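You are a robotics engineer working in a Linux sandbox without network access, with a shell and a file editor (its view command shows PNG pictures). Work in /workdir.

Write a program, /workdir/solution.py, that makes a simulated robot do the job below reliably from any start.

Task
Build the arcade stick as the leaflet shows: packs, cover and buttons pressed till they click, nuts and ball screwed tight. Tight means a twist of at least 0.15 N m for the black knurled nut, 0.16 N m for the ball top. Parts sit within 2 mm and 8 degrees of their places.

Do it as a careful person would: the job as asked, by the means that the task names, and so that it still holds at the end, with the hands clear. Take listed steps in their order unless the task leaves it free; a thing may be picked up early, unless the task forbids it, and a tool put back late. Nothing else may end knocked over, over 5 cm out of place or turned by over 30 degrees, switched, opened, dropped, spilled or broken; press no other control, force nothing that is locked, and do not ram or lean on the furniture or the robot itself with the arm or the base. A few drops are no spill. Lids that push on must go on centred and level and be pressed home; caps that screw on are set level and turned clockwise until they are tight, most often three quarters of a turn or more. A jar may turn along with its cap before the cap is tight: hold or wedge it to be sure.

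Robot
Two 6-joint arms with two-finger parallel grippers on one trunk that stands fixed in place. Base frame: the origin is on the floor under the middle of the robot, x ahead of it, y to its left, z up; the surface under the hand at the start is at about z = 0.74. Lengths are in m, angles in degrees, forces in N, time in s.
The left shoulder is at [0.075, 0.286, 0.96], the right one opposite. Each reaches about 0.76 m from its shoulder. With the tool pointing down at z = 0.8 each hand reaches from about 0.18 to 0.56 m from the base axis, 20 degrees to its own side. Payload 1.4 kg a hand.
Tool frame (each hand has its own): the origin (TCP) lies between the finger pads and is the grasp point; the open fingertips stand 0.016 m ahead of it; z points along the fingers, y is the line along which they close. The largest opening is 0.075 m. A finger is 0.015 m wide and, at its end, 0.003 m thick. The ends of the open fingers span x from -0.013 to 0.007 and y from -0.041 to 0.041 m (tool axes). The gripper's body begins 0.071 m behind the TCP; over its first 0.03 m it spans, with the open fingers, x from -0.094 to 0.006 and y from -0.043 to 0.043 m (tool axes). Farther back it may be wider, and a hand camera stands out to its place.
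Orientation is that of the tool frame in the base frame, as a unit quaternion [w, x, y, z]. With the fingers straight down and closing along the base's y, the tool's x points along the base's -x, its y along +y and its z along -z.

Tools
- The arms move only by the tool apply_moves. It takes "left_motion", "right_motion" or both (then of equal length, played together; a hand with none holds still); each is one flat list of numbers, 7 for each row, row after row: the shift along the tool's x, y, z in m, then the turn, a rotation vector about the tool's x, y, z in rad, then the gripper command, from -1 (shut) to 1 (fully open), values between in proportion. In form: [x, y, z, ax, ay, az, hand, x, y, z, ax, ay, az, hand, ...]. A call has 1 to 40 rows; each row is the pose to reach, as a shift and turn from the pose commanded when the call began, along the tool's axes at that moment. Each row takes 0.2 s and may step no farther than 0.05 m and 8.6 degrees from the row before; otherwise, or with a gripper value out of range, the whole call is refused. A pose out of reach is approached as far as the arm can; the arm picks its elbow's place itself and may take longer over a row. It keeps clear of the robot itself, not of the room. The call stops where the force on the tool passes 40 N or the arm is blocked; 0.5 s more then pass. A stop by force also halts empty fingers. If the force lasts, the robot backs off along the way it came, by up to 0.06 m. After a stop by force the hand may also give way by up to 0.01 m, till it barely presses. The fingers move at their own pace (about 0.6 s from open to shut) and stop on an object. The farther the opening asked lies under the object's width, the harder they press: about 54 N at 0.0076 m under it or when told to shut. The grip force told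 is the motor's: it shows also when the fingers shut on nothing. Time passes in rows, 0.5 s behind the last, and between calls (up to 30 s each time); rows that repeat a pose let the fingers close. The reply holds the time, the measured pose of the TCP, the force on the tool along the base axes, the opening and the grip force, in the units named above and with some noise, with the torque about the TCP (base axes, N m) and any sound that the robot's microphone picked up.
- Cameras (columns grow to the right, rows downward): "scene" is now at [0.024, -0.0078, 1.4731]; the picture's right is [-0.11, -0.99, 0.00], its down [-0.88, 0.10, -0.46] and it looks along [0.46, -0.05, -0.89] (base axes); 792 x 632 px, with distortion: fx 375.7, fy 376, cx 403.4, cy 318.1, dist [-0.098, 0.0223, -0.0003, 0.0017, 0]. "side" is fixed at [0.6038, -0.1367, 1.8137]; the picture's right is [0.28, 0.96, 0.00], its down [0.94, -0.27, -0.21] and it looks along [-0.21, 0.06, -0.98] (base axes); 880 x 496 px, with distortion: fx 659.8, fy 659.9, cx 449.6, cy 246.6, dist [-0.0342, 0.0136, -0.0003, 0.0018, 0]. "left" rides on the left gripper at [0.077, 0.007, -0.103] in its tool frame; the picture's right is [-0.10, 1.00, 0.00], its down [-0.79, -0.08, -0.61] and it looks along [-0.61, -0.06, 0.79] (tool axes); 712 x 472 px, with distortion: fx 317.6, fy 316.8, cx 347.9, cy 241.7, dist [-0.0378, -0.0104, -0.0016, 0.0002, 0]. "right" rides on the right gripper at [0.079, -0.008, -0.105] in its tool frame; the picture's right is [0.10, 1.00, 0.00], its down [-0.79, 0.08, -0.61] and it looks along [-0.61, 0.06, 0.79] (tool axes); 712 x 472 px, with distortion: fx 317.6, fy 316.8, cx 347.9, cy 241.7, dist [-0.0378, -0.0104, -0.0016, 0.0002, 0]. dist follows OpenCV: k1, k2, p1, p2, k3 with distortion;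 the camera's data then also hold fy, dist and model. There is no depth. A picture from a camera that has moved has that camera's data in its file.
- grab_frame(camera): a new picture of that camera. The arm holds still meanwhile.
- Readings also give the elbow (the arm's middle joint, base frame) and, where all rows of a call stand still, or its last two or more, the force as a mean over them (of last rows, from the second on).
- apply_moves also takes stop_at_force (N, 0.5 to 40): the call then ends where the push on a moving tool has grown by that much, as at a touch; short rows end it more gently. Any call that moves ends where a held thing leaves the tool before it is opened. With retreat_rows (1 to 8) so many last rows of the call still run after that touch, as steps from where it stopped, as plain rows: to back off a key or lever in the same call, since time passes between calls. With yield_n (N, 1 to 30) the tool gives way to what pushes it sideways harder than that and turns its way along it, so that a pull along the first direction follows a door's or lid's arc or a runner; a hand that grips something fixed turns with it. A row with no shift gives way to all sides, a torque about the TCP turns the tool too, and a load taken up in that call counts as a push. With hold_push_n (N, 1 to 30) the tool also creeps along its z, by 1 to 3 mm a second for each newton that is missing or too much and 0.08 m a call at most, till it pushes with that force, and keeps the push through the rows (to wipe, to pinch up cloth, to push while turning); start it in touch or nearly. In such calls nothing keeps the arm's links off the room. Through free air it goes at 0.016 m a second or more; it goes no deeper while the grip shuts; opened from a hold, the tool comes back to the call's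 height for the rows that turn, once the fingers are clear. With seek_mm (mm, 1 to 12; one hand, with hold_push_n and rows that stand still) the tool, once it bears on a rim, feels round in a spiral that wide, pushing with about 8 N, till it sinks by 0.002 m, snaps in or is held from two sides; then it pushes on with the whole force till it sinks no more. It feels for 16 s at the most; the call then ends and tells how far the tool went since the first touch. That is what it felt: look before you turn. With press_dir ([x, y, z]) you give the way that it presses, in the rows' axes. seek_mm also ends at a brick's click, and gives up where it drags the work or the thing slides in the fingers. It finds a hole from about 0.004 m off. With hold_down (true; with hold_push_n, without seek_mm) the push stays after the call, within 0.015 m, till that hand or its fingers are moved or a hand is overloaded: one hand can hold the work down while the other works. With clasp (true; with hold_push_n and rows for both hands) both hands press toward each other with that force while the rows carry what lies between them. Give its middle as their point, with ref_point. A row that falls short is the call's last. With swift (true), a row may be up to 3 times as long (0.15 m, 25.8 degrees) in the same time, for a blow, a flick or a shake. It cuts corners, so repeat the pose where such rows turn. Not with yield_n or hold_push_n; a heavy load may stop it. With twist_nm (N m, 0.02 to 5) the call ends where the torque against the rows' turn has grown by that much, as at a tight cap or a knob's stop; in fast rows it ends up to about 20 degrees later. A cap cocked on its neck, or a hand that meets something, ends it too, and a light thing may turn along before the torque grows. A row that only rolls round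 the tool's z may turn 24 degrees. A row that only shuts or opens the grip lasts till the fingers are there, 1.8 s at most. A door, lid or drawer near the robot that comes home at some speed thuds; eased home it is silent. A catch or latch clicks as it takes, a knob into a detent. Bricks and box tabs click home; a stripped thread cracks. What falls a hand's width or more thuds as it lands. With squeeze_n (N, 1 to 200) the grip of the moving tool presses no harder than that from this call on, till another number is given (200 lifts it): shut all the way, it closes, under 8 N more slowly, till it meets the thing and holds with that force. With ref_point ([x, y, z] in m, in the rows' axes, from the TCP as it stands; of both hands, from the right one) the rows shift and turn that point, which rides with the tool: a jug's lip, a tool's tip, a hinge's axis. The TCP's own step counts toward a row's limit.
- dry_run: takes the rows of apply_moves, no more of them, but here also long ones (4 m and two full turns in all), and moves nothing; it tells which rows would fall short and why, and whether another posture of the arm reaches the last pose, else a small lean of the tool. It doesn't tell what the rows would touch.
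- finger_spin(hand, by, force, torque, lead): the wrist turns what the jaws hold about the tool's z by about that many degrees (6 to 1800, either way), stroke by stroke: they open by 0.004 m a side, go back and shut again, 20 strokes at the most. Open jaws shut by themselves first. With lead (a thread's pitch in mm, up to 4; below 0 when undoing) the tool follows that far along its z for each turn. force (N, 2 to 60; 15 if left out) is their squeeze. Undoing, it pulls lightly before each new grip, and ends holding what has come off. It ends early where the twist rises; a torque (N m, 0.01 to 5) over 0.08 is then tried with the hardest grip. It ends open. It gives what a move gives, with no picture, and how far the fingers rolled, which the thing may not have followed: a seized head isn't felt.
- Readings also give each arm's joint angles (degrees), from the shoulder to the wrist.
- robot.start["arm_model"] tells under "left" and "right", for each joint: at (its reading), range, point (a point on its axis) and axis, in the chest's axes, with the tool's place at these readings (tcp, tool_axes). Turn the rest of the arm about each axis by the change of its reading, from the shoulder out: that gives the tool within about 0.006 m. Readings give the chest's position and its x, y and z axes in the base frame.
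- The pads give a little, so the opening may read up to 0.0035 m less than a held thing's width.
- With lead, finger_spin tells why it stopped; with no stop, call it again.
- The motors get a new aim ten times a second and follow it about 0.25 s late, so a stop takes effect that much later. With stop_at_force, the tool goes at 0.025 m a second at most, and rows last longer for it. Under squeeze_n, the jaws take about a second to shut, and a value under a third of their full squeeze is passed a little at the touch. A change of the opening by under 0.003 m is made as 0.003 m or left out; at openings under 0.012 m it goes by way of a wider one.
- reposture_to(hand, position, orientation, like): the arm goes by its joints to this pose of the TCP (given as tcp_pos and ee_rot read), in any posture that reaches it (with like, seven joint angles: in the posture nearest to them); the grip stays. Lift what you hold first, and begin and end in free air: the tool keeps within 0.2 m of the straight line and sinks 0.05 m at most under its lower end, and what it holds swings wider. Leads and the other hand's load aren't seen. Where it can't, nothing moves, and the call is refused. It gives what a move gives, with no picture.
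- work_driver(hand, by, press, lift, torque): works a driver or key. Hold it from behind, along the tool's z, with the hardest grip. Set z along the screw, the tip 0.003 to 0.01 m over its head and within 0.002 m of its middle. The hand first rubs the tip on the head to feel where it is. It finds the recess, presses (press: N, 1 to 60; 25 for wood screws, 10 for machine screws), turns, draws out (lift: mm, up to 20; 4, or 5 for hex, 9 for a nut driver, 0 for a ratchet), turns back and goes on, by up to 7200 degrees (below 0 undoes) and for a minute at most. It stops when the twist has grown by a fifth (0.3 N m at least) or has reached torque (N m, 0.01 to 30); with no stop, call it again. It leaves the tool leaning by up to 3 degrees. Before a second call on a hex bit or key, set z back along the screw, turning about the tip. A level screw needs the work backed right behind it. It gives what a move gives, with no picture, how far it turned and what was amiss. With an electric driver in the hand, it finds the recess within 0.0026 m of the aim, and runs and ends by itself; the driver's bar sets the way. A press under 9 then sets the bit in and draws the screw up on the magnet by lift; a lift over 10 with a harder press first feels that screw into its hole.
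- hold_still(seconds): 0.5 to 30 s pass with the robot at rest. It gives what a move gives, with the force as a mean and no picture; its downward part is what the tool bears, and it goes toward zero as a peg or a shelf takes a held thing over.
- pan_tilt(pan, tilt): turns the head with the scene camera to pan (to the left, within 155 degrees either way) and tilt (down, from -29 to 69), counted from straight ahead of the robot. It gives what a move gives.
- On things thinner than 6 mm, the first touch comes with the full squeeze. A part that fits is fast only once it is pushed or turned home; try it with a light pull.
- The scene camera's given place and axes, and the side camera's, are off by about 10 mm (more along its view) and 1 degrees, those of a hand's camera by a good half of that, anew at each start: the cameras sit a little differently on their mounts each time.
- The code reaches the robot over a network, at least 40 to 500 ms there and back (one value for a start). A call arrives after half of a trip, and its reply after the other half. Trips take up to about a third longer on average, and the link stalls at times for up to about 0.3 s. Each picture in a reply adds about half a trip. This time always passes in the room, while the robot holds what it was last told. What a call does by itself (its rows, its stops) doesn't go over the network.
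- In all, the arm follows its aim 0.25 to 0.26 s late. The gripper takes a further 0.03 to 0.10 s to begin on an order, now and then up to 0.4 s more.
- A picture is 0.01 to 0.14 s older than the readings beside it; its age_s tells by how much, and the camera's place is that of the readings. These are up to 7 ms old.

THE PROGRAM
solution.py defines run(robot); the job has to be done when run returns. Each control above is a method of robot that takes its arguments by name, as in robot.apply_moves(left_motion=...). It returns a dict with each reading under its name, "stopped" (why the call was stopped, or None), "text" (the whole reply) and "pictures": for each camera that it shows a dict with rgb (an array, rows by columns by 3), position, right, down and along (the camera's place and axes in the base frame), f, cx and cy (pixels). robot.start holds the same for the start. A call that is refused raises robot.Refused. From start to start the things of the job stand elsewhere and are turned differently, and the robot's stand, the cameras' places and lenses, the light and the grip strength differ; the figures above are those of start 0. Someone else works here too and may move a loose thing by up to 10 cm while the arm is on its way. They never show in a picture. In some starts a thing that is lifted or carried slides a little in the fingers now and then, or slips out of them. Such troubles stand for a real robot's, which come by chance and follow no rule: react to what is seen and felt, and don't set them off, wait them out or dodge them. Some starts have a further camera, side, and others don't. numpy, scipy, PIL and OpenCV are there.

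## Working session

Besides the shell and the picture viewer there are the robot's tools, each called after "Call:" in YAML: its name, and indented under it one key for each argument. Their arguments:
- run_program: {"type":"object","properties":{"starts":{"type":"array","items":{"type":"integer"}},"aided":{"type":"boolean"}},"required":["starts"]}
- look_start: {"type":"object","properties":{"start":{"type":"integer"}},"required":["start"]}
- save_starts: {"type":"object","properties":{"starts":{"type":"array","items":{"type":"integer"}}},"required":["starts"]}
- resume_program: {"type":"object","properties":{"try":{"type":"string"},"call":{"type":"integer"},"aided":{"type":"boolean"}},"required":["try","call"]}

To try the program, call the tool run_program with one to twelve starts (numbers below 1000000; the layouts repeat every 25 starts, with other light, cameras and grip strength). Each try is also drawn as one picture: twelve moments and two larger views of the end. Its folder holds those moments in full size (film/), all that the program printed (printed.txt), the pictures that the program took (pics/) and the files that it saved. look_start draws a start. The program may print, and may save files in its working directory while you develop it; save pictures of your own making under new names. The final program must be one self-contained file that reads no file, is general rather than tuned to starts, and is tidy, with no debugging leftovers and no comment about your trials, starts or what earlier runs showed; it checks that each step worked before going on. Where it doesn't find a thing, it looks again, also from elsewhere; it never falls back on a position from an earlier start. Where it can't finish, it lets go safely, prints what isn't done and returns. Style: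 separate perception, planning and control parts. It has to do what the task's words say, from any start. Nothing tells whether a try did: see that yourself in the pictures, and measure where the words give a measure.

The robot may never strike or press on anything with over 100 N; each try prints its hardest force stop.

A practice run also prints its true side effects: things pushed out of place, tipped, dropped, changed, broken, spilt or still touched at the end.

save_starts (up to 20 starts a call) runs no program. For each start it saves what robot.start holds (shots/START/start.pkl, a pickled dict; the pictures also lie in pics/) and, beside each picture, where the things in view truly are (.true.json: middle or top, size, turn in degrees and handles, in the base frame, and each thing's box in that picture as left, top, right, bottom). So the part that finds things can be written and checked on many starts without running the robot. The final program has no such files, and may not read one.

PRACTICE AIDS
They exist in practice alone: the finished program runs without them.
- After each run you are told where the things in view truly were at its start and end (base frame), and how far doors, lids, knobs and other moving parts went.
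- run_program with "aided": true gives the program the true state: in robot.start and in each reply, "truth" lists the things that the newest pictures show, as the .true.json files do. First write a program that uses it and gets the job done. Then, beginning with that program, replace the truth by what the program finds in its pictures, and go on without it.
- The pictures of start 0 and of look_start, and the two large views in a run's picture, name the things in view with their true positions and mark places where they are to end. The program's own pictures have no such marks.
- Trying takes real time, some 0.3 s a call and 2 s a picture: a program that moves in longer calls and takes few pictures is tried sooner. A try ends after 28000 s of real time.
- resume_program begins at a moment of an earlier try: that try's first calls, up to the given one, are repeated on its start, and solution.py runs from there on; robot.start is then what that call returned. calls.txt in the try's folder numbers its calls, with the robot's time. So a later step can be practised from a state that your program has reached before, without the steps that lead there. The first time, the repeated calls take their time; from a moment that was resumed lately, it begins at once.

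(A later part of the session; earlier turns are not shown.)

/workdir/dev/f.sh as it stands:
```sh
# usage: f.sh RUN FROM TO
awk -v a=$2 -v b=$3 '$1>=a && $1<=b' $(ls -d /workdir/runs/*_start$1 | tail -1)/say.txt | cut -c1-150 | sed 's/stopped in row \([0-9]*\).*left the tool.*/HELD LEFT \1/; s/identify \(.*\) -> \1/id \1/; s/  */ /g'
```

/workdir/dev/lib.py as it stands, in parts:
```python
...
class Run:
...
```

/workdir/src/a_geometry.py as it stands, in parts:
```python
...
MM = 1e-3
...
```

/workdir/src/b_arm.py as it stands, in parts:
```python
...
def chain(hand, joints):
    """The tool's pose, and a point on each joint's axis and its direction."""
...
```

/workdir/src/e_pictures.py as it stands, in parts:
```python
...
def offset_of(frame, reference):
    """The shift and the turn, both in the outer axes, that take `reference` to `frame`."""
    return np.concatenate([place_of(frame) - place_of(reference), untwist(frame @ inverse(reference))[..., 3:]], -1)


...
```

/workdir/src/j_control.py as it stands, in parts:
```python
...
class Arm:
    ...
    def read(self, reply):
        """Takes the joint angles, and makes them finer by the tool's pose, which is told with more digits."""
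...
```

```bash
cd /workdir && for s in 352 353 354 357 358; do echo "== $s"; grep -E "case \[|screw|stroke|pull|truth|===== [458] " runs/014_start$s/say.txt | awk '/===== 4/{p=1} p||/case/' | cut -c1-170 | sed 's/  */ /g' | awk '/screw/{n=0} /stroke/{n++; if(n>3 && n%4) next} /truth/{next} {print}' | head -48; done
```

```text
== 352
6 7s case [508.89 115.49 778.36] support 0.91
93 186s case [510.03 117.85 778.54] support 0.86
158 315s case [511.9 112.86 779.33] support 0.87
213 414s case [505.7 115.61 777.91] support 0.84
273 532s case [508.84 115.58 778.37] support 0.87
344 664s ===== 4 knurled nut cpu 71
375 731s ===== 4 knurled nut cpu 82
392 779s pull 1.0311727659022552 [-5.0, 1.3, -12.0]
395 783s screw left sweep 230.0 lean 8
399 798s stroke lag [ 0.24 -1.1 0.25 0.8 0.19 -0.1 ] work 0.14 [-0.12, -0.01, 0.08] [2.9, -0.8, -0.7] 0.0208 [ 0.16 1.97 -1.38]
400 807s stroke lag [ 0.01 -1.38 0.45 0.6 0.33 -0.54] work 0.26 [-0.13, -0.11, 0.01] [1.3, 0.0, 0.0] 0.0205 [-1.32 -0.4 -2.89]
401 816s stroke lag [ 0.15 -1.3 0.37 0.71 0.23 -0.36] work 0.22 [-0.02, -0.02, 0.04] [-0.4, -0.4, 0.6] 0.0205 [-0.64 0.93 -2.55]
402 826s stroke lag [ 0.18 -1.3 0.46 0.71 0.42 -0.13] work 0.19 [-0.04, 0.08, 0.02] [7.3, -1.4, 0.0] 0.0208 [-0.12 0.35 -2.22]
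406 862s stroke lag [-0.02 -1.5 0.58 0.63 0.15 -0.45] work 0.27 [-0.01, -0.07, 0.04] [6.4, -1.6, 0.7] 0.0205 [-0.64 -0.29 -3.17]
417 898s ===== 5 knurled nut cpu 86
433 934s ===== 5 knurled nut cpu 91
450 977s pull 9.325999305455746 [-1.8, 0.6, -1.9]
456 992s pull 8.70495196858123 [0.6, 0.3, -2.6]
462 1006s pull 9.432121701481776 [-0.7, 0.4, -2.0]
468 1021s pull 9.122010265929847 [0.7, 0.4, -2.2]
474 1036s pull 8.11170684710738 [-1.0, 0.4, -1.9]
480 1051s pull 0.41741170983400355 [0.5, 0.2, -8.3]
483 1055s screw left sweep 230.0 lean 8
487 1069s stroke lag [-0.01 -0.98 0.51 0.42 -0.24 -0.35] work 0.16 [-0.06, -0.03, 0.05] [1.1, -0.9, -1.7] 0.0203 [-0.08 0.93 0.65]
488 1078s stroke lag [ 0.03 -1.15 0.57 0.42 0.14 -0.69] work 0.24 [-0.23, -0.09, 0.07] [1.7, 0.4, -0.6] 0.0208 [-0.95 -0.47 -0.4 ]
489 1088s stroke lag [ 0.06 -1.19 0.52 0.64 -0.3 -0.51] work 0.21 [-0.23, -0.12, 0.04] [3.6, -0.1, -0.2] 0.0208 [ 0.13 0.74 -0.66]
490 1097s stroke lag [ 0.26 -1.3 0.54 0.59 -0.08 -0.48] work 0.20 [-0.05, -0.04, 0.09] [-0.3, 1.0, 0.1] 0.0205 [-0.06 1.59 -1.4 ]
494 1134s stroke lag [ 0.07 -0.98 0.23 0.72 -0. -0.22] work 0.12 [-0.12, -0.02, 0.04] [2.7, -0.2, 0.5] 0.0205 [-0.85 0.14 -0.55]
528 1222s case [509.55 118.03 778.78] support 0.80
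545 1259s ===== 8 ball top cpu 100
570 1317s pull 1.157722908912917 [2.5, -0.7, -6.5]
573 1321s screw left sweep 235.0 lean 0
577 1336s stroke lag [-0.01 -0.96 0.22 -0.42 0.27 -0.54] work 0.41 [0.06, 0.16, 0.04] [4.7, -2.2, 1.9] 0.0335 [-0.22 0.52 -0.46]
578 1345s stroke lag [-0.2 -0.92 -0.2 -0.13 0.03 -0.7 ] work 0.26 [-0.01, 0.07, 0.06] [-0.1, -0.4, 0.0] 0.0338 [-1.61 -0.7 -2.18]
579 1354s stroke lag [-0.26 -1.05 0.12 -0.52 0.67 -0.71] work 0.43 [0.03, 0.13, 0.05] [3.8, -1.1, -0.2] 0.0338 [-2. -1.61 -1.94]
580 1364s stroke lag [-0.41 -1.25 0.37 -0.75 0.52 -0.9 ] work 0.62 [-0.18, -0.2, 0.06] [0.9, -1.8, -0.9] 0.0335 [-1.97 -1.74 -2.04]
584 1402s stroke lag [-0.44 -1.2 0.38 -0.85 0.59 -0.87] work 0.60 [-0.14, -0.22, 0.03] [-1.2, -0.8, 0.7] 0.0338 [-2.26 -1.85 -1.65]
590 1423s ===== 8 ball top cpu 103
590 1423s screw left sweep 235.0 lean 0
597 1440s ===== 8 ball top cpu 104
597 1440s screw left sweep 235.0 lean 0
604 1456s ===== 8 ball top cpu 104
604 1456s screw left sweep 235.0 lean 0
== 353
6 7s case [502.34 -87.66 788.46] support 0.91
84 150s case [502.99 -87.02 786.98] support 0.86
167 286s case [504.79 -87.91 789.18] support 0.85
225 382s case [500.46 -88.41 789.01] support 0.86
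271 483s ===== 4 knurled nut cpu 54
286 520s pull 1.913360125082364 [0.4, -0.6, -1.1]
289 524s screw right sweep 140.0 lean 30
294 536s stroke lag [ 0.15 0.58 -0.23 -0.26 1.06 0.35] work 0.87 [0.06, 0.0, 0.04] [-5.5, -5.9, -0.1] 0.0203 [-2.61 0.21 0.56]
295 542s stroke lag [ 0.2 2.07 -2.53 1.68 0.67 0.41] work 5.86 [0.03, -0.01, 0.04] [-6.1, -5.4, -0.7] 0.0203 [-0.91 0.5 3.25]
296 553s stroke lag [ 0.41 0.71 -0.22 2.02 0.46 0.2 ] work 1.34 [0.13, -0.07, 0.09] [-4.7, -5.4, -2.0] 0.017 [6.82 3.56 2.46]
297 560s stroke lag [0.18 0.45 0.36 0.06 0.55 0.59] work -0.04 [0.05, 0.0, 0.07] [-5.0, -5.1, -0.5] 0.004 [0.41 1.27 1.96]
301 586s stroke lag [ 0.17 0.75 -0.52 0.6 1.04 0.46] work 1.63 [0.02, 0.02, 0.06] [-4.3, -5.9, -0.3] 0.004 [-1. 2.07 0.33]
305 611s stroke lag [ 0.23 1.02 -0.77 0.88 0.58 0.88] work 2.34 [0.0, 0.07, 0.06] [0.1, -1.4, -0.2] 0.004 [0.53 0.79 2.03]
312 639s stroke lag [ 0.14 0.77 -0.49 0.73 0.88 0.69] work 1.64 [-0.03, 0.15, 0.03] [3.2, 3.5, 0.8] 0.004 [-0.41 2.25 0.78]
323 660s ===== 5 knurled nut cpu 57
345 720s pull 1.105498316751219 [-2.5, -1.2, -9.2]
348 724s screw right sweep 230.0 lean 8
352 738s stroke lag [ 0.03 -1.12 0.49 0.44 -0.74 0.28] work 0.19 [0.03, -0.35, 0.07] [3.0, 3.4, -0.3] 0.0205 [-0.07 -1.24 -0.89]
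353 747s stroke lag [-0.1 -1.16 0.39 0.68 -0.74 0.43] work 0.21 [-0.01, -0.07, 0.06] [2.7, 2.3, -0.4] 0.0203 [-0.16 -0.76 -1.4 ]
354 756s stroke lag [-0.02 -1.43 0.68 0.27 -0.98 0.56] work 0.29 [0.01, -0.31, 0.05] [0.8, 0.8, -0.4] 0.0208 [-0.04 -2.34 -2.36]
355 765s stroke lag [ 0. -0.99 0.01 1.11 -0.62 0.22] work 0.13 [-0.26, 0.13, -0.02] [4.1, 4.1, -0.2] 0.0208 [ 0.52 -0.96 -1.61]
359 802s stroke lag [-0.07 -1.32 0.71 0.18 -0.67 0.27] work 0.23 [0.07, -0.36, 0.11] [0.5, 0.4, -0.2] 0.0205 [-0.64 -1.24 -1.25]
379 853s case [502.22 -87.71 788.43] support 0.79
429 969s ===== 8 ball top cpu 74
449 1019s pull 1.0160489970972852 [-5.2, -1.7, -6.9]
452 1023s screw right sweep 155.0 lean 15
456 1036s stroke lag [0.1 0.24 0.03 0.28 1.28 0.45] work 0.17 [0.07, -0.04, 0.04] [3.7, 2.5, 0.8] 0.0335 [-1.28 2.63 -0.62]
457 1043s stroke lag [ 0.11 1.06 -1.11 1.11 0.78 0.8 ] work 1.06 [-0.12, 0.18, 0.06] [-3.6, -3.7, 0.3] 0.033 [-0.75 1.88 0.67]
458 1051s stroke lag [ 0.15 0.69 -0.47 0.64 0.35 0.59] work 0.57 [0.23, -0.14, 0.08] [-5.7, -5.3, -1.8] 0.0333 [0.27 0.63 0.35]
459 1058s stroke lag [ 0.11 0.72 -0.7 0.79 0.32 0.39] work 0.67 [0.11, -0.02, 0.05] [-6.6, -5.4, -0.3] 0.0335 [ 0.06 0.8 -0.46]
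463 1088s stroke lag [ 0.09 0.68 -0.27 0.53 0.37 0.57] work 0.45 [0.07, 0.05, 0.07] [-5.1, -5.2, -0.2] 0.033 [0.17 1.3 1.12]
468 1118s stroke lag [ 0.14 1.13 -1.67 1.56 0.59 0.7 ] work 1.37 [-0.07, 0.14, 0.07] [-2.6, -3.1, 0.4] 0.0338 [-0.34 1.09 -1.24]
476 1148s stroke lag [-0.11 1.16 -1.37 1.27 0.75 1.75] work 1.40 [0.08, 0.0, 0.24] [-5.7, -4.7, -0.7] 0.0335 [-2.51 2.65 0.37]
== 354
6 8s case [492.17 -93.08 798.15] support 0.93
148 316s ===== 4 knurled nut cpu 27
163 351s pull -9.29159812226088 [-4.7, 2.5, 1.4]
166 355s screw left sweep 140.0 lean 23
170 368s stroke lag [ 0.11 1.2 3.33 0.38 0.17 -0.13] work -2.87 [0.03, 0.0, 0.03] [-6.3, 2.7, 4.5] 0.0 [13.98 -8.14 24.16]
171 374s stroke lag [-0.17 -0.45 4.08 0.69 0.89 -0.24] work -4.53 [-0.06, 0.02, 0.08] [-3.6, -0.4, -0.1] 0.0042 [ 12.32 -11.67 12.45]
172 381s stroke lag [ 0.03 -0.34 4.15 0.33 0.07 -0.44] work -4.54 [-0.06, -0.06, 0.12] [-5.5, 2.3, 0.2] 0.0042 [13.69 -7.52 13.28]
173 388s stroke lag [-0.27 0.19 3.42 1.19 0.58 -0.37] work -3.37 [0.04, 0.07, 0.06] [-1.3, -1.3, -0.1] 0.0042 [ 12.96 -12.1 15.14]
177 414s stroke lag [-0.13 0.34 2.83 1.43 0.71 -0.24] work -2.65 [-0.04, 0.04, 0.1] [-5.6, 1.5, 0.3] 0.0042 [ 12.75 -10.92 13.81]
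181 442s stroke lag [-0.34 -1.2 6.01 -0.28 0.46 -0.15] work -7.15 [-0.04, -0.05, 0.07] [-5.6, 1.2, 1.3] 0.0042 [ 13.58 -12.83 14.28]
188 469s stroke lag [-0.23 0.03 2.85 1.29 0.69 -0.4 ] work -2.83 [-0.06, -0.02, 0.1] [-5.7, 2.2, 0.1] 0.0042 [ 11.18 -10.94 11.03]
200 496s ===== 5 knurled nut cpu 30
220 543s pull 11.040416280800768 [-1.5, 0.5, -1.1]
226 557s pull 9.85554298200153 [-0.3, -0.1, -1.9]
232 571s pull 10.545147491118566 [-0.6, 1.4, -0.5]
238 585s pull 10.720453662113826 [-1.7, 1.8, -1.2]
244 599s pull 10.623928594013954 [-0.9, 0.0, -1.4]
250 612s pull 10.098771264876682 [-0.8, 1.9, -1.8]
253 616s ===== 5 knurled nut cpu 35
274 658s pull 10.857927436864422 [-1.3, 0.7, -2.7]
280 672s pull 10.246170458067416 [-1.7, 2.0, -0.6]
286 686s pull 9.566434696282489 [-1.8, 0.5, -0.9]
292 700s pull 9.498678836880048 [-1.3, 0.5, -2.0]
298 714s pull 10.724914133056206 [-1.3, 1.5, -1.2]
304 728s pull 10.20241648223208 [-2.5, 1.9, -1.9]
307 731s ===== 5 knurled nut cpu 39
324 761s ===== 5 knurled nut cpu 43
340 802s pull 0.8863944086113795 [-3.0, -6.4, -6.5]
344 810s screw left sweep 230.0 lean 8
348 824s stroke lag [ 0.24 -1.47 1.5 -0.56 0.64 -0.13] work 0.28 [-0.04, 0.05, 0.04] [2.5, -2.4, 0.2] 0.0203 [0.58 1.38 0.71]
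349 834s stroke lag [ 0.42 -1.56 1.26 -0.04 0.19 0.18] work 0.21 [0.02, 0.08, -0.02] [0.7, 0.0, 0.8] 0.0208 [ 2.59 2.17 -0.63]
350 843s stroke lag [ 0.45 -1.61 1.62 -0.42 0.2 -0.08] work 0.30 [-0.07, 0.09, 0.03] [2.7, -2.6, -0.4] 0.0205 [2.85 2.36 0.59]
351 852s stroke lag [ 0.42 -1.74 1.78 -0.52 0.49 -0.09] work 0.33 [0.02, 0.04, 0.06] [4.7, -3.1, -0.4] 0.0205 [2.16 1.48 0.1 ]
355 888s stroke lag [ 0.33 -1.94 1.78 -0.52 0.14 -0.23] work 0.36 [-0.3, -0.31, 0.04] [4.6, -3.1, -0.9] 0.0205 [ 2. 2.11 -1.34]
577 1491s ===== 8 ball top cpu 75
596 1533s pull 1.9511329293714352 [-14.3, 10.2, -2.1]
599 1538s screw left sweep 185.0 lean 15
604 1552s stroke lag [ 0.54 0.62 -0.04 4.73 -1.97 0.03] work 0.52 [-0.13, -0.27, 0.12] [-3.3, 4.8, -0.6] 0.0331 [22.63 -3.54 3.1 ]
605 1562s stroke lag [-0.26 0.8 -1.13 0.63 -0.31 -0.34] work 0.82 [0.01, 0.05, 0.04] [-0.6, -0.2, -1.5] 0.0 [-1.78 0.4 -1.63]
606 1572s stroke lag [-0.19 0.94 -0.92 0.71 -0.38 -0.17] work 0.74 [-0.04, -0.01, 0.09] [-5.7, 4.2, -0.9] 0.0 [-0.02 0.13 0.45]
607 1582s stroke lag [-0.24 0.94 -0.92 0.73 -0.31 -0.42] work 0.78 [-0.01, -0.04, 0.03] [-6.1, 3.6, -1.1] 0.0 [-0.51 -0.33 0.45]
611 1621s stroke lag [ 0.1 0.83 -1.11 0.76 -0.23 -0.25] work 0.82 [-0.01, -0.04, 0.02] [-3.0, 1.3, 0.3] 0.0 [ 0.57 2.29 -1.26]
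617 1662s stroke lag [-0.23 1.02 -0.75 0.59 -0.29 -0.43] work 0.72 [-0.02, -0.02, 0.02] [-7.2, 3.9, -0.8] 0.0 [-0.33 -0.45 1.82]
625 1703s stroke lag [-0.24 0.88 -0.77 0.7 -0.3 -0.31] work 0.68 [0.0, -0.02, 0.06] [-6.2, 3.6, -1.1] 0.0 [-0.15 -0.62 0.63]
633 1744s stroke lag [-0.33 1.2 -1.6 1.19 -0.47 -0.51] work 1.21 [0.0, 0.01, 0.06] [-5.2, 1.0, -0.9] 0.0 [-0.98 -0.31 -0.34]
== 357
6 7s case [558.21 -57.64 816.08] support 0.88
116 199s ===== 4 knurled nut cpu 16
129 225s pull 0.44654463473203787 [7.7, -3.3, 2.1]
132 229s screw left sweep 115.0 lean 30
136 239s stroke lag [-0.17 1.19 -1.51 1.14 -0.73 -0.59] work 3.32 [-0.1, -0.1, 0.08] [-7.6, 2.9, -0.1] 0.0206 [-0.17 0.43 0.63]
137 245s stroke lag [-0.33 1.25 -1.36 1.4 -0.29 -0.63] work 3.20 [-0.02, 0.0, 0.04] [1.8, -2.3, -0.3] 0.0206 [ 0.55 -1.88 1.83]
138 250s stroke lag [-0.26 1.14 -1.39 1.38 0.03 -0.46] work 3.09 [-0.09, 0.0, 0.09] [-7.1, 1.4, -0.6] 0.0208 [ 0.16 -1.9 0.84]
139 256s stroke lag [-0.33 1.51 -1.68 1.6 -0.33 -1.12] work 3.95 [-0.08, 0.11, 0.03] [0.8, -0.7, -0.1] 0.0207 [ 0.33 -1.79 2.73]
143 280s stroke lag [-0.31 1.23 -1.47 1.41 -0.03 -0.54] work 3.30 [-0.14, -0.12, 0.06] [-8.2, 2.5, 1.4] 0.0206 [-0.04 -2.18 1.24]
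147 303s stroke lag [-0.37 0.6 -0.74 1.06 -0.15 -0.27] work 1.74 [-0.05, -0.17, 0.08] [-7.7, 1.8, 0.6] 0.0203 [ 0.25 -2.36 -1.23]
152 327s stroke lag [-0.33 1.6 -2.24 2. -0.25 -0.92] work 4.84 [-0.16, 0.02, 0.07] [-6.4, 1.1, 0.3] 0.0207 [-0.15 -1.78 1.03]
160 351s stroke lag [-0.19 1.21 -1.38 1.11 -0.8 -1.96] work 3.41 [-0.09, -0.07, 0.22] [-7.9, 1.4, -0.4] 0.0208 [-0.48 1.11 0.84]
170 378s ===== 4 knurled nut cpu 18
170 378s screw left sweep 115.0 lean 30
175 388s stroke lag [-0.26 0.61 -1.05 1.53 -0.47 -1.59] work 2.51 [-0.05, -0.12, 0.39] [-7.4, 1.1, -2.2] 0.0208 [ 0.38 -1.81 -2.02]
177 395s stroke lag [-0.23 1.19 -1.26 1.15 -0.87 -2.15] work 3.29 [-0.09, -0.22, 0.32] [-7.7, 2.3, 0.3] 0.0207 [-0.16 0.68 1.24]
179 401s stroke lag [-0.2 1.08 -1.08 0.99 -1.2 -2.09] work 2.92 [0.09, -0.08, 0.31] [-0.5, -0.4, 0.2] 0.0207 [0.26 1.87 0.76]
181 406s stroke lag [-0.09 0.99 -0.93 0.85 -0.76 -2.03] work 2.58 [0.01, -0.07, 0.45] [-8.2, 1.1, 0.1] 0.0207 [0.15 1.75 0.96]
189 429s stroke lag [-0.13 1.68 -2.16 1.71 -0.97 -2.38] work 5.02 [0.03, 0.09, 0.4] [-1.7, 0.2, 0.4] 0.0206 [-0.15 1.96 1.54]
196 440s ===== 5 knurled nut cpu 19
211 465s ===== 5 knurled nut cpu 25
242 525s pull 7.013786375562825 [-1.1, 0.0, -1.7]
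248 537s pull 8.62303391466157 [2.1, -1.1, -0.9]
254 550s pull 8.601642985861634 [2.6, -3.2, 0.5]
260 562s pull 1.7321613681625658 [-1.7, 1.1, -7.9]
263 565s screw left sweep 230.0 lean 8
267 578s stroke lag [ 0.12 -1. 0.5 0.48 0.14 -0.49] work 0.24 [-0.04, 0.02, 0.03] [-0.2, 0.0, -0.7] 0.0204 [0.59 1.96 0.34]
268 587s stroke lag [ 0.09 -1.5 0.61 0.62 -0.17 -0.54] work 0.30 [-0.16, -0.28, 0.03] [-0.6, 0.8, -0.4] 0.0208 [ 0.52 1.79 -2.93]
269 596s stroke lag [ 0.02 -1.41 0.49 0.51 0.09 -0.46] work 0.26 [-0.22, -0.12, 0.04] [0.4, 0.8, -0.7] 0.0207 [-0.86 1.1 -2.82]
270 605s stroke lag [ 0.22 -1.32 0.49 0.51 0.17 -0.44] work 0.25 [-0.25, -0.12, 0.01] [-1.1, 1.9, -0.6] 0.0204 [ 0.02 2.17 -2.12]
274 641s stroke lag [ 0.19 -1.57 0.91 0.31 0.06 -0.66] work 0.36 [-0.12, -0.25, 0.04] [2.7, -1.2, -1.0] 0.0207 [ 0.62 1.98 -2.23]
293 686s case [559.98 -55.64 817.87] support 0.70
381 832s case [553.43 -58.79 813.36] support 0.69
431 929s ===== 8 ball top cpu 60
456 982s pull -6.405448585398488 [-3.8, 0.6, -3.3]
459 985s screw left sweep 140.0 lean 23
463 997s stroke lag [-0.2 0.53 -0.98 1.01 -0.77 -0.26] work 1.41 [0.0, -0.24, 0.08] [-6.5, 1.1, 0.3] 0.0338 [ 0.49 0.23 -2.73]
464 1005s stroke lag [-0.36 0.45 -0.12 0.55 -0.05 -0.42] work 0.50 [-0.03, -0.2, 0.04] [-7.7, 1.6, 0.2] 0.033 [ 0.19 -2.67 0.08]
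465 1013s stroke lag [-0.38 1.12 -1.25 1.44 0.05 -0.9 ] work 2.12 [0.08, -0.01, 0.06] [-6.6, 1.2, -0.2] 0.0336 [-0.02 -3.26 0.94]
466 1021s stroke lag [-0.38 0.43 -0.92 1.34 -0.35 -0.29] work 1.35 [-0.02, 0.0, 0.04] [3.9, -2.4, -0.2] 0.0338 [ 0.69 -2.15 -3.7 ]
470 1051s stroke lag [-0.38 0.8 -1.13 1.26 -0.05 -0.3 ] work 1.72 [0.08, -0.13, 0.03] [-7.7, 2.7, -0.3] 0.033 [-0.21 -2.66 -1.42]
474 1081s stroke lag [-0.41 0.55 -0.13 0.53 -0.1 -0.41] work 0.56 [0.0, -0.21, 0.05] [-4.8, 0.2, 0.0] 0.0334 [ 0.08 -2.97 0.87]
481 1111s stroke lag [-0.02 0.86 -0.95 1.06 -0.56 -1.69] work 1.81 [-0.01, -0.14, 0.26] [-7.1, 3.0, 0.7] 0.0334 [ 0.94 1.7 -0.24]
485 1122s ===== 8 ball top cpu 63
485 1122s screw left sweep 140.0 lean 23
490 1134s stroke lag [-0.25 0.34 0.45 0.1 -0.79 -1.38] work 0.04 [0.0, 0.01, 0.19] [4.1, -1.7, 0.1] 0.0334 [ 0.76 -0.66 2. ]
492 1141s stroke lag [-0.25 1.33 -1.93 1.87 -0.9 -1.76] work 3.13 [0.01, -0.1, 0.27] [-7.6, 3.3, 0.8] 0.0334 [ 0.66 0.65 -0.61]
496 1153s ===== 8 ball top cpu 63
== 358
6 8s case [545.64 -82.73 780.66] support 0.90
213 450s ===== 4 knurled nut cpu 32
232 498s pull 0.1601613110938649 [5.7, -2.4, 1.1]
235 502s screw left sweep 85.0 lean 30
239 512s stroke lag [-0.17 0.42 -0.44 0.64 -1.13 -0.91] work 1.17 [-0.01, -0.08, 0.09] [-6.6, 3.2, 0.0] 0.0207 [ 0.9 1.03 -1.38]
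240 518s stroke lag [-0.26 1.11 -1.34 1.82 -0.28 -0.5 ] work 2.77 [-0.16, 0.21, 0.09] [-6.1, 3.0, 0.3] 0.0205 [ 2.25 -2.01 1.16]
241 524s stroke lag [-0.24 1.61 -1.54 2.02 -0.45 -0.61] work 3.40 [-0.04, 0.04, 0.04] [-1.3, 0.5, 1.1] 0.0205 [ 3.55 -2.04 5.1 ]
242 529s stroke lag [-0.23 1.48 -1.13 1.84 -0.43 -0.7 ] work 2.80 [-0.03, 0.13, 0.06] [-0.8, -0.7, 0.3] 0.0205 [ 4.03 -2.34 5.88]
246 550s stroke lag [-0.22 1.79 -2.45 2.53 -0.57 -1.02] work 4.82 [0.01, 0.08, 0.08] [-6.9, 3.2, 0.1] 0.0205 [ 2.44 -1.11 2.35]
250 574s stroke lag [-0.23 1.25 -2.27 2.31 -0.52 -0.91] work 4.21 [-0.12, -0.14, 0.08] [-7.6, 2.8, -0.6] 0.0207 [ 1.14 -0.58 -2.07]
254 596s stroke lag [-0.16 1.32 -1.36 1.39 -0.44 -0.42] work 2.87 [-0.15, -0.36, 0.02] [-7.7, 2.9, -0.1] 0.0205 [ 1.86 -0.15 2.62]
258 618s stroke lag [-0.23 1.25 -1.79 1.68 -0.61 -0.67] work 3.47 [-0.13, -0.28, 0.0] [-8.7, 3.7, 0.1] 0.0205 [ 0.94 -0.11 -0.15]
265 642s stroke lag [-0.19 1.08 -1.37 1.39 -0.58 -0.53] work 2.76 [-0.11, -0.27, 0.11] [-7.6, 3.8, -0.5] 0.0207 [1.34 0.19 0.15]
273 665s stroke lag [-0.32 1.49 -1.65 2.52 -1.16 -3.07] work 4.05 [0.13, 0.06, 0.54] [1.5, -1.9, -0.5] 0.0207 [ 3.48 -2.17 3.47]
280 676s ===== 5 knurled nut cpu 37
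295 707s pull 1.5266681956715988 [1.8, -0.8, -2.6]
298 711s screw left sweep 200.0 lean 15
302 725s stroke lag [-0.06 0.42 -0.58 0.58 -0.66 -0.33] work 0.52 [0.03, -0.02, 0.06] [-2.5, 1.9, 1.4] 0.0205 [ 0.52 1.17 -1.64]
303 733s stroke lag [-0.22 1.06 -0.98 0.69 -0.17 -0.69] work 0.98 [0.23, 0.11, 0.01] [-0.2, -0.4, -0.3] 0.0205 [-0.86 -0.34 1.24]
304 741s stroke lag [-0.24 0.87 -0.59 0.47 -0.22 -0.7 ] work 0.71 [0.06, -0.1, 0.07] [-0.3, -0.1, 0.5] 0.0207 [-0.66 -0.54 1.34]
305 749s stroke lag [-0.27 0.76 -0.5 0.16 -0.24 -0.53] work 0.58 [0.0, -0.28, 0.06] [-7.2, 4.2, -0.6] 0.0205 [-1.64 -0.04 0.77]
309 785s stroke lag [-0.24 0.78 -0.69 0.36 -0.35 -0.63] work 0.71 [-0.1, -0.34, 0.02] [-6.9, 4.0, 1.2] 0.0202 [-1.25 0.36 0.17]
316 821s stroke lag [-0.06 1.23 -1.47 1.39 -0.03 -2.39] work 1.65 [0.03, 0.03, 0.32] [-0.8, 0.6, 0.8] 0.0207 [-0.18 0.63 0.54]
338 865s case [544.78 -82.32 780.86] support 0.79
537 1367s ===== 8 ball top cpu 82
545 1384s case [549.33 -81.12 781.88] support 0.78
586 1449s ===== 8 ball top cpu 87
589 1453s case [544.36 -82.69 779.6 ] support 0.80
608 1498s pull 1.506320503970482 [9.2, -4.9, -0.6]
611 1502s screw left sweep 135.0 lean 38
615 1514s stroke lag [-0.31 0.65 -0.52 0.93 -1.12 -0.06] work 1.93 [0.01, -0.32, 0.07] [-7.4, 2.1, 0.1] 0.0337 [ 1.88 -0.72 0.03]
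616 1522s stroke lag [-0.47 0.82 -1.19 1.38 -0.35 -0.68] work 3.58 [-0.07, -0.15, 0.09] [-8.5, 1.8, 0.9] 0.0332 [-0.56 -2.62 -1.35]
617 1530s stroke lag [-0.29 1.44 -1.46 1.61 0.12 -0.7 ] work 4.71 [0.01, 0.1, 0.06] [-7.0, 2.4, -0.3] 0.0334 [ 0.54 -2.66 3.6 ]
618 1538s stroke lag [-0.36 1.19 -1.37 1.63 -0.07 -0.48] work 4.27 [0.02, -0.07, 0.07] [-6.1, 2.2, -0.5] 0.0332 [ 0.63 -2.85 1.61]
622 1570s stroke lag [-0.43 1.01 -0.79 1.3 -0.17 -0.57] work 2.94 [0.1, -0.03, 0.06] [-6.5, 1.1, -0.9] 0.033 [ 0.93 -3.44 2.59]
626 1600s stroke lag [-0.38 1.31 -1.48 1.43 -0.19 -0.86] work 4.63 [0.08, 0.04, 0.09] [-1.3, -0.3, -0.4] 0.033 [-0.56 -2.25 1.84]
633 1632s stroke lag [-0.17 0.86 -0.95 0.86 -0.78 -1.79] work 3.27 [-0.05, -0.02, 0.29] [-7.7, 1.8, -0.2] 0.0334 [-0.24 1.38 -0.47]
641 1664s stroke lag [-1.06 1.13 -1.05 2.13 0.92 -1.22] work 3.87 [0.0, -0.09, 0.18] [-5.0, -0.8, -1.1] 0.0308 [ -2.2 -11.96 4.03]
645 1674s ===== 8 ball top cpu 91
645 1674s screw left sweep 135.0 lean 38
650 1688s stroke lag [-0.13 1.16 -1.43 1.46 -0.8 -1.87] work 4.60 [0.0, 0.05, 0.15] [-0.5, 0.3, 0.1] 0.0334 [0.4 0.46 0.72]
652 1696s stroke lag [-0.32 0.74 -1.63 2.02 -0.58 -1.58] work 4.64 [0.05, -0.08, 0.26] [-7.0, 2.3, 0.0] 0.0334 [ 0.45 -1.02 -4.07]
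654 1704s stroke lag [-0.09 0.87 -0.66 0.67 -0.71 -1.23] work 2.53 [-0.02, -0.05, 0.24] [-6.1, 1.3, -0.6] 0.0334 [0.87 1.63 0.97]
656 1712s stroke lag [-0.14 0.84 -0.54 1.09 -0.78 -1.76] work 2.51 [0.03, -0.04, 0.28] [-7.8, 1.6, -0.1] 0.0337 [2.18 0.55 1.51]
664 1746s stroke lag [-0.33 0.92 -1.09 1.81 -0.48 -1.36] work 3.69 [0.02, -0.1, 0.27] [-6.3, 1.7, 0.4] 0.0334 [ 1.91 -2.03 0.16]
```

```bash
cd /workdir && cat dev/t_aim.py; bash dev/f.sh 353 271 296; bash dev/f.sh 354 148 171
```

```text
exec(open('/workdir/dev/lib.py').read())
SAG = np.array([0.0, 0.15, 0.08, 0.06, 0.0, 0.02])
for d in sorted(glob.glob('/workdir/runs/'+sys.argv[1]+'*')):
    r=Run(d); print(d[-3:])
    for hand in SIDES:
        last=np.zeros(6); n=0
        for l in r.L:
            if l['tag']=='find_aim' and l['hand']==hand and len(sys.argv)>2: print('   find_aim',l['call'],l['joints']-l['aims'][0])
            if l['tag']=='play' and l['hand']==hand and len(l['aims'])>11 and not l['stopped']:
                a=l['aims'][-11:,:6]; dd=np.diff(a[:,0])
                if (dd[1:]*dd[:-1]<0).all() and abs(dd[-1])<.25:
                    e=l['joints']-a[-1]-SAG
                    if abs(e-last).max()>.55 and n<8: print('  ',hand,l['call'],e,l['joints'].round()); n+=1
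                    last=e
271 483s seated lever unit evidence 0.72 support 0.46 261 [ 0.97 0.05 1.11 0.21 -0.12 0.21]
271 483s SEATED lever unit
271 483s truth [([0.474, 0.002, 0.806], -90.0, 0)]
271 483s done lever unit fast False
271 483s ===== 4 knurled nut cpu 54
273 485s id knurled nut views 1 score 1.63 tilt 3 slant 33 [ 0.51 -0.41 -0.31] [360.82 110.08 754.69]
273 485s take knurled nut right cost 1.1 lean 20 width 0.022 skew 0
275 490s id knurled nut views 2 score 1.42 tilt 0 slant 39 [-0.28 0.35 -0.45] [360.54 110.43 754.24]
275 490s id ball top views 1 score 1.60 tilt 2 slant 34 [-0.22 1.6 -2.05] [332.96 161.41 763.05]
275 490s bore False -0.00 shown 997 turned 0 tilt 0 [ 0.01 -0.02 -0.04]
276 496s at grasp [ 8.48 3.87 2.61 0.62 -1.09 -0.18]
277 499s at grasp [ 9.27 3.66 0.3 0.49 -0.71 -0.11]
278 502s at grasp [ 8.35 2.59 1.83 0.44 -0.69 -0.06]
279 503s gripped 0.0203 51.9 0.022
281 505s held knurled nut evidence 0.87 (0.87) support 0.65 54 [-0.35 0.28 -0.84 0.01 -0.71 -0. ]
281 505s hover cost 0.6 lean 22
283 508s held knurled nut evidence 0.95 (0.95) support 0.68 55 [ 0.08 0.17 -0.33 0.09 1.86 -0.04]
284 514s lowered to 2.0 [ 9.17 2.82 5.97 0.46 -0.74 -0.21] [3.3, 2.3, 0.0]
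286 520s >> apply_moves None right hand out of reach, approached as far as the arm can: row 1 (row 1: the arm can't take that pose from this postur
286 520s pull 1.913360125082364 [0.4, -0.6, -1.1]
289 524s screw right sweep 140.0 lean 30
294 536s stroke lag [ 0.15 0.58 -0.23 -0.26 1.06 0.35] work 0.87 [0.06, 0.0, 0.04] [-5.5, -5.9, -0.1] 0.0203 [-2.61 0.21 0.56]
295 542s stroke lag [ 0.2 2.07 -2.53 1.68 0.67 0.41] work 5.86 [0.03, -0.01, 0.04] [-6.1, -5.4, -0.7] 0.0203 [-0.91 0.5 3.25]
296 553s stroke lag [ 0.41 0.71 -0.22 2.02 0.46 0.2 ] work 1.34 [0.13, -0.07, 0.09] [-4.7, -5.4, -2.0] 0.017 [6.82 3.56 2.46]
148 316s seated lever unit evidence 0.89 support 0.47 251 [ 0.08 -0.5 1.27 0.66 -0.19 0.39]
148 316s SEATED lever unit
148 316s truth [([0.474, 0.002, 0.806], 90.0, 0)]
148 316s done lever unit fast False
148 316s ===== 4 knurled nut cpu 27
150 318s id knurled nut views 1 score 2.11 tilt 3 slant 23 [-0.61 -0.52 -0.71] [446.85 104.1 754.31]
150 318s take knurled nut left cost 1.1 lean 19 width 0.022 skew 0
152 322s id knurled nut views 2 score 1.46 tilt 0 slant 41 [-0.21 0.11 0.74] [446.64 104.21 755.05]
153 327s at grasp [ 6.08 -2.02 2.53 -0.48 -0.47 -0.06]
154 330s at grasp [ 5.49 -0.81 1.98 -0.29 -0.36 -0.15]
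155 333s at grasp [ 6.77 -1.06 2.35 -0.46 -0.41 0.03]
156 334s gripped 0.0207 50.8 0.022
158 335s held knurled nut evidence 0.91 (0.91) support 0.65 57 [ 0.34 -0.01 -0.01 0.06 -1.33 -0.03]
158 335s hover cost 0.6 lean 21
160 338s held knurled nut evidence 0.75 (0.75) support 0.52 58 [-0.58 -0.01 0.19 -0.03 1.69 0.01]
161 344s lowered to 2.0 [ 5.07 -1.69 8.74 -0.13 -0.67 -0.41] [4.6, -4.1, 4.4]
163 351s pull -9.29159812226088 [-4.7, 2.5, 1.4]
166 355s screw left sweep 140.0 lean 23
170 368s stroke lag [ 0.11 1.2 3.33 0.38 0.17 -0.13] work -2.87 [0.03, 0.0, 0.03] [-6.3, 2.7, 4.5] 0.0 [13.98 -8.14 24.16]
171 374s stroke lag [-0.17 -0.45 4.08 0.69 0.89 -0.24] work -4.53 [-0.06, 0.02, 0.08] [-3.6, -0.4, -0.1] 0.0042 [ 12.32 -11.67 12.45]
```

```bash
cd /workdir && cat > dev/t_plays.py <<'E'
exec(open('/workdir/dev/lib.py').read())
r=Run(sys.argv[1]); a,b=map(int,sys.argv[2:4])
for l in r.L:
    if l['tag'] in('play','find_aim') and a<=l['call']<=b:
        A=l['aims'][:,:6]; T=chain(l['hand'],A[-1])[0]; J=chain(l['hand'],l['joints'])[0]
        extra=[x for x in l['text'].split('\n') if 'allow' in x and l['hand'] in x]
        print(l['call'],l['tag'],l['hand'],len(A),'joints',l['joints'].round(0),'lag',(A[-1]-l['joints']).round(1),'min elbow %.0f'%A[:,2].min(),'w',A[:,3].min().round(),A[:,3].max().round(),(offset_of(T,J)[:3]/MM).round(1), extra if '-v' in sys.argv else '')
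E
python3 dev/t_plays.py 014_start353 276 296; python3 dev/t_plays.py 014_start354 155 171 -v
```

```text
276 play right 18 joints [ 57.  56.  68.  40. 111.  57.] lag [ 0.5 -0.7  1.5  0.2 -0.5  0.3] min elbow 61 w 39.0 51.0 [-8.3 -2.3 -1.1] 
277 play right 12 joints [ 57.  57.  68.  40. 111.  57.] lag [ 0.6 -1.3  2.1 -0.1 -0.2  0.5] min elbow 69 w 39.0 41.0 [-8.7 -2.7  1.1] 
278 play right 12 joints [ 57.  57.  68.  40. 111.  57.] lag [ 0.5 -0.8  1.6 -0.1 -0.2  0.5] min elbow 69 w 39.0 41.0 [-7.8 -1.6 -0.4] 
279 play right 1 joints [ 57.  57.  68.  40. 111.  57.] lag [ 0.6 -0.8  1.5 -0.  -0.2  0.6] min elbow 70 w 40.0 40.0 [-8.2 -1.2 -0.3] 
280 play right 3 joints [ 57.  55.  63.  46. 111.  56.] lag [ 0.4 -2.   1.3  0.3 -0.   0.3] min elbow 65 w 42.0 46.0 [-4.8  0.2 10.7] 
282 play right 13 joints [ 34.  63.  39.  57.  83. -23.] lag [ 0.1 -3.2  5.1 -2.7 -0.7 -0.4] min elbow 31 w 53.0 65.0 [-4.5  0.3  5. ] 
284 play right 22 joints [ 33.  60.  49.  46.  81. -24.] lag [ 0.4 -1.3  4.4 -1.8  0.3  0.2] min elbow 51 w 44.0 48.0 [-10.3  -2.9  -9.4] 
285 play right 19 joints [ 36.  75.  20.  75. 114.  65.] lag [ 0.6 -3.6 10.7 -5.3 -0.1  1. ] min elbow 30 w 42.0 70.0 [-10.7   0.5 -16.3] 
286 play right 1 joints [ 36.  77.  15.  77. 114.  65.] lag [ 0.2 -4.1  4.5 -2.6 -0.1  0.2] min elbow 19 w 75.0 75.0 [ 2.2  5.1 18. ] 
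287 play right 2 joints [ 36.  76.  16.  77. 114.  65.] lag [ 0.1 -1.6  3.8 -1.8 -0.1  0.1] min elbow 17 w 75.0 76.0 [-2.   0.  -2.4] 
288 play right 1 joints [ 36.  72.  24.  72. 114.  65.] lag [ 0.1  2.3 -4.2  3.2 -0.1  0.1] min elbow 20 w 75.0 75.0 [-3.6 -0.9 -2.3] 
289 play right 4 joints [ 36.  66.  27.  69. 114.  65.] lag [-0.   1.8 -3.7  2.7 -0.1 -0. ] min elbow 24 w 72.0 72.0 [-1.1 -1.   0.1] 
290 find_aim right 1 joints [ 36.  66.  27.  69. 114.  65.] lag [ 0.1 -0.2  0.1  0.   0.   0. ] min elbow 27 w 69.0 69.0 [-0.7  0.7  1.1] 
291 play right 9 joints [ 30.  63.  36.  66.  63. -72.] lag [-0.2 -0.4 -0.3  0.  -0.8 -0.3] min elbow 28 w 66.0 69.0 [1.5 1.  5.4] 
293 play right 16 joints [ 29.  68.  36.  66.  63. -73.] lag [-0.  -0.6  0.3 -0.2 -0.   0. ] min elbow 27 w 65.0 74.0 [1.  0.1 4. ] 
294 play right 15 joints [ 40.  66.  37.  66. 120.  74.] lag [ 0.2  0.6 -0.2 -0.3  1.1  0.3] min elbow 36 w 24.0 66.0 [ 1.7 -0.6 -3.1] 
295 play right 25 joints [ 40.  65.  40.  64. 121.  74.] lag [ 0.2  2.1 -2.5  1.7  0.7  0.4] min elbow 35 w 24.0 67.0 [-0.6 -0.5 -6.8] 
296 play right 26 joints [ 40.  66.  37.  64. 121.  74.] lag [ 0.4  0.7 -0.2  2.   0.5  0.2] min elbow 35 w 24.0 67.0 [-8.3 -3.6 -6.3] 
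155 play left 11 joints [ 30.  40.  99.  23. 107.  54.] lag [ 0.4 -0.6  1.2 -0.3  0.3  0.3] min elbow 100 w 21.0 24.0 [-5.8  0.3 -1.1] ["left joints allow a turn about the tool's z of: [180.0, -60.0]"]
156 play left 1 joints [ 30.  40.  99.  23. 107.  54.] lag [ 0.4 -0.6  1.2 -0.3  0.3  0.4] min elbow 101 w 23.0 23.0 [-5.8  0.1 -1. ] ["left joints allow a turn about the tool's z of: [180.0, -60.0]"]
157 play left 3 joints [ 29.  36.  96.  29. 107.  53.] lag [ 0.3 -1.3  0.2  0.7 -0.   0.1] min elbow 97 w 26.0 30.0 [-1.6 -1.5  8.3] ["left joints allow a turn about the tool's z of: [180.0, -60.0]"]
159 play left 9 joints [ 35.  61.  40.  61. 106.  49.] lag [ 0.8 -0.5  1.  -0.7 -0.2 -0. ] min elbow 35 w 33.0 66.0 [-4.5 -6.4 -0.3] ["left joints allow a turn about the tool's z of: [20.0, -70.0]"]
161 play left 22 joints [ 36.  60.  47.  53. 107.  49.] lag [ 0.4 -0.2  2.9 -1.5  0.1  0.8] min elbow 47 w 51.0 56.0 [ -7.2  -0.  -12.3] ["left joints allow a turn about the tool's z of: [170.0, -60.0]"]
162 play left 25 joints [ 31.  70.  24.  70.  66. -72.] lag [0.  0.3 7.8 0.2 0.7 0.1] min elbow 32 w 39.0 70.0 [-25.1  17.  -41.7] ["left joints allow a turn about the tool's z of: [40.0, 0.0]"]
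163 play left 2 joints [ 31.  73.  18.  75.  66. -72.] lag [ 0.1 -5.8  5.8 -4.4  0.   0.3] min elbow 24 w 70.0 70.0 [ 6.8 -5.7 29.1] ["left joints allow a turn about the tool's z of: [40.0, 0.0]"]
164 play left 2 joints [ 31.  69.  24.  69.  66. -72.] lag [ 0.1  0.9  0.1  1.2 -0.   0.3] min elbow 24 w 70.0 70.0 [ -6.6   2.9 -10.6] ["left joints allow a turn about the tool's z of: [40.0, 0.0]"]
165 play left 1 joints [ 31.  69.  25.  70.  66. -72.] lag [ 0.2  0.5 -0.8  0.7  0.   0.3] min elbow 24 w 70.0 70.0 [-1.9 -1.1 -0.8] ["left joints allow a turn about the tool's z of: [40.0, 0.0]"]
166 play left 4 joints [ 31.  67.  27.  71.  67. -73.] lag [ 0.1 -3.  -2.2 -1.8 -0.1  0.3] min elbow 25 w 70.0 70.0 [ 14.8 -10.5  42.8] ["left joints allow a turn about the tool's z of: [40.0, 0.0]"]
167 play left 13 joints [ 36.  63.  31.  68. 110.  71.] lag [ 0.7 -1.2  5.1 -1.3  0.5  0.5] min elbow 27 w 66.0 71.0 [-11.6   1.8 -14.3] ["left joints allow a turn about the tool's z of: [10.0, -40.0]"]
169 play left 20 joints [ 37.  67.  34.  67. 111.  71.] lag [ 0.4 -1.   2.7 -0.8  0.1  0.5] min elbow 27 w 65.0 74.0 [-5.8  0.2 -3.6] ["left joints allow a turn about the tool's z of: [10.0, -40.0]"]
170 play left 16 joints [ 31.  66.  32.  67.  67. -71.] lag [ 0.1  1.2  3.3  0.4  0.2 -0.1] min elbow 36 w 36.0 67.0 [-15.1   8.3 -28.3] ["left joints allow a turn about the tool's z of: [40.0, -10.0]"]
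171 play left 27 joints [ 31.  68.  31.  67.  66. -71.] lag [-0.2 -0.4  4.1  0.7  0.9 -0.2] min elbow 36 w 36.0 67.0 [-13.1  12.9 -17.3] ["left joints allow a turn about the tool's z of: [40.0, 0.0]"]
```

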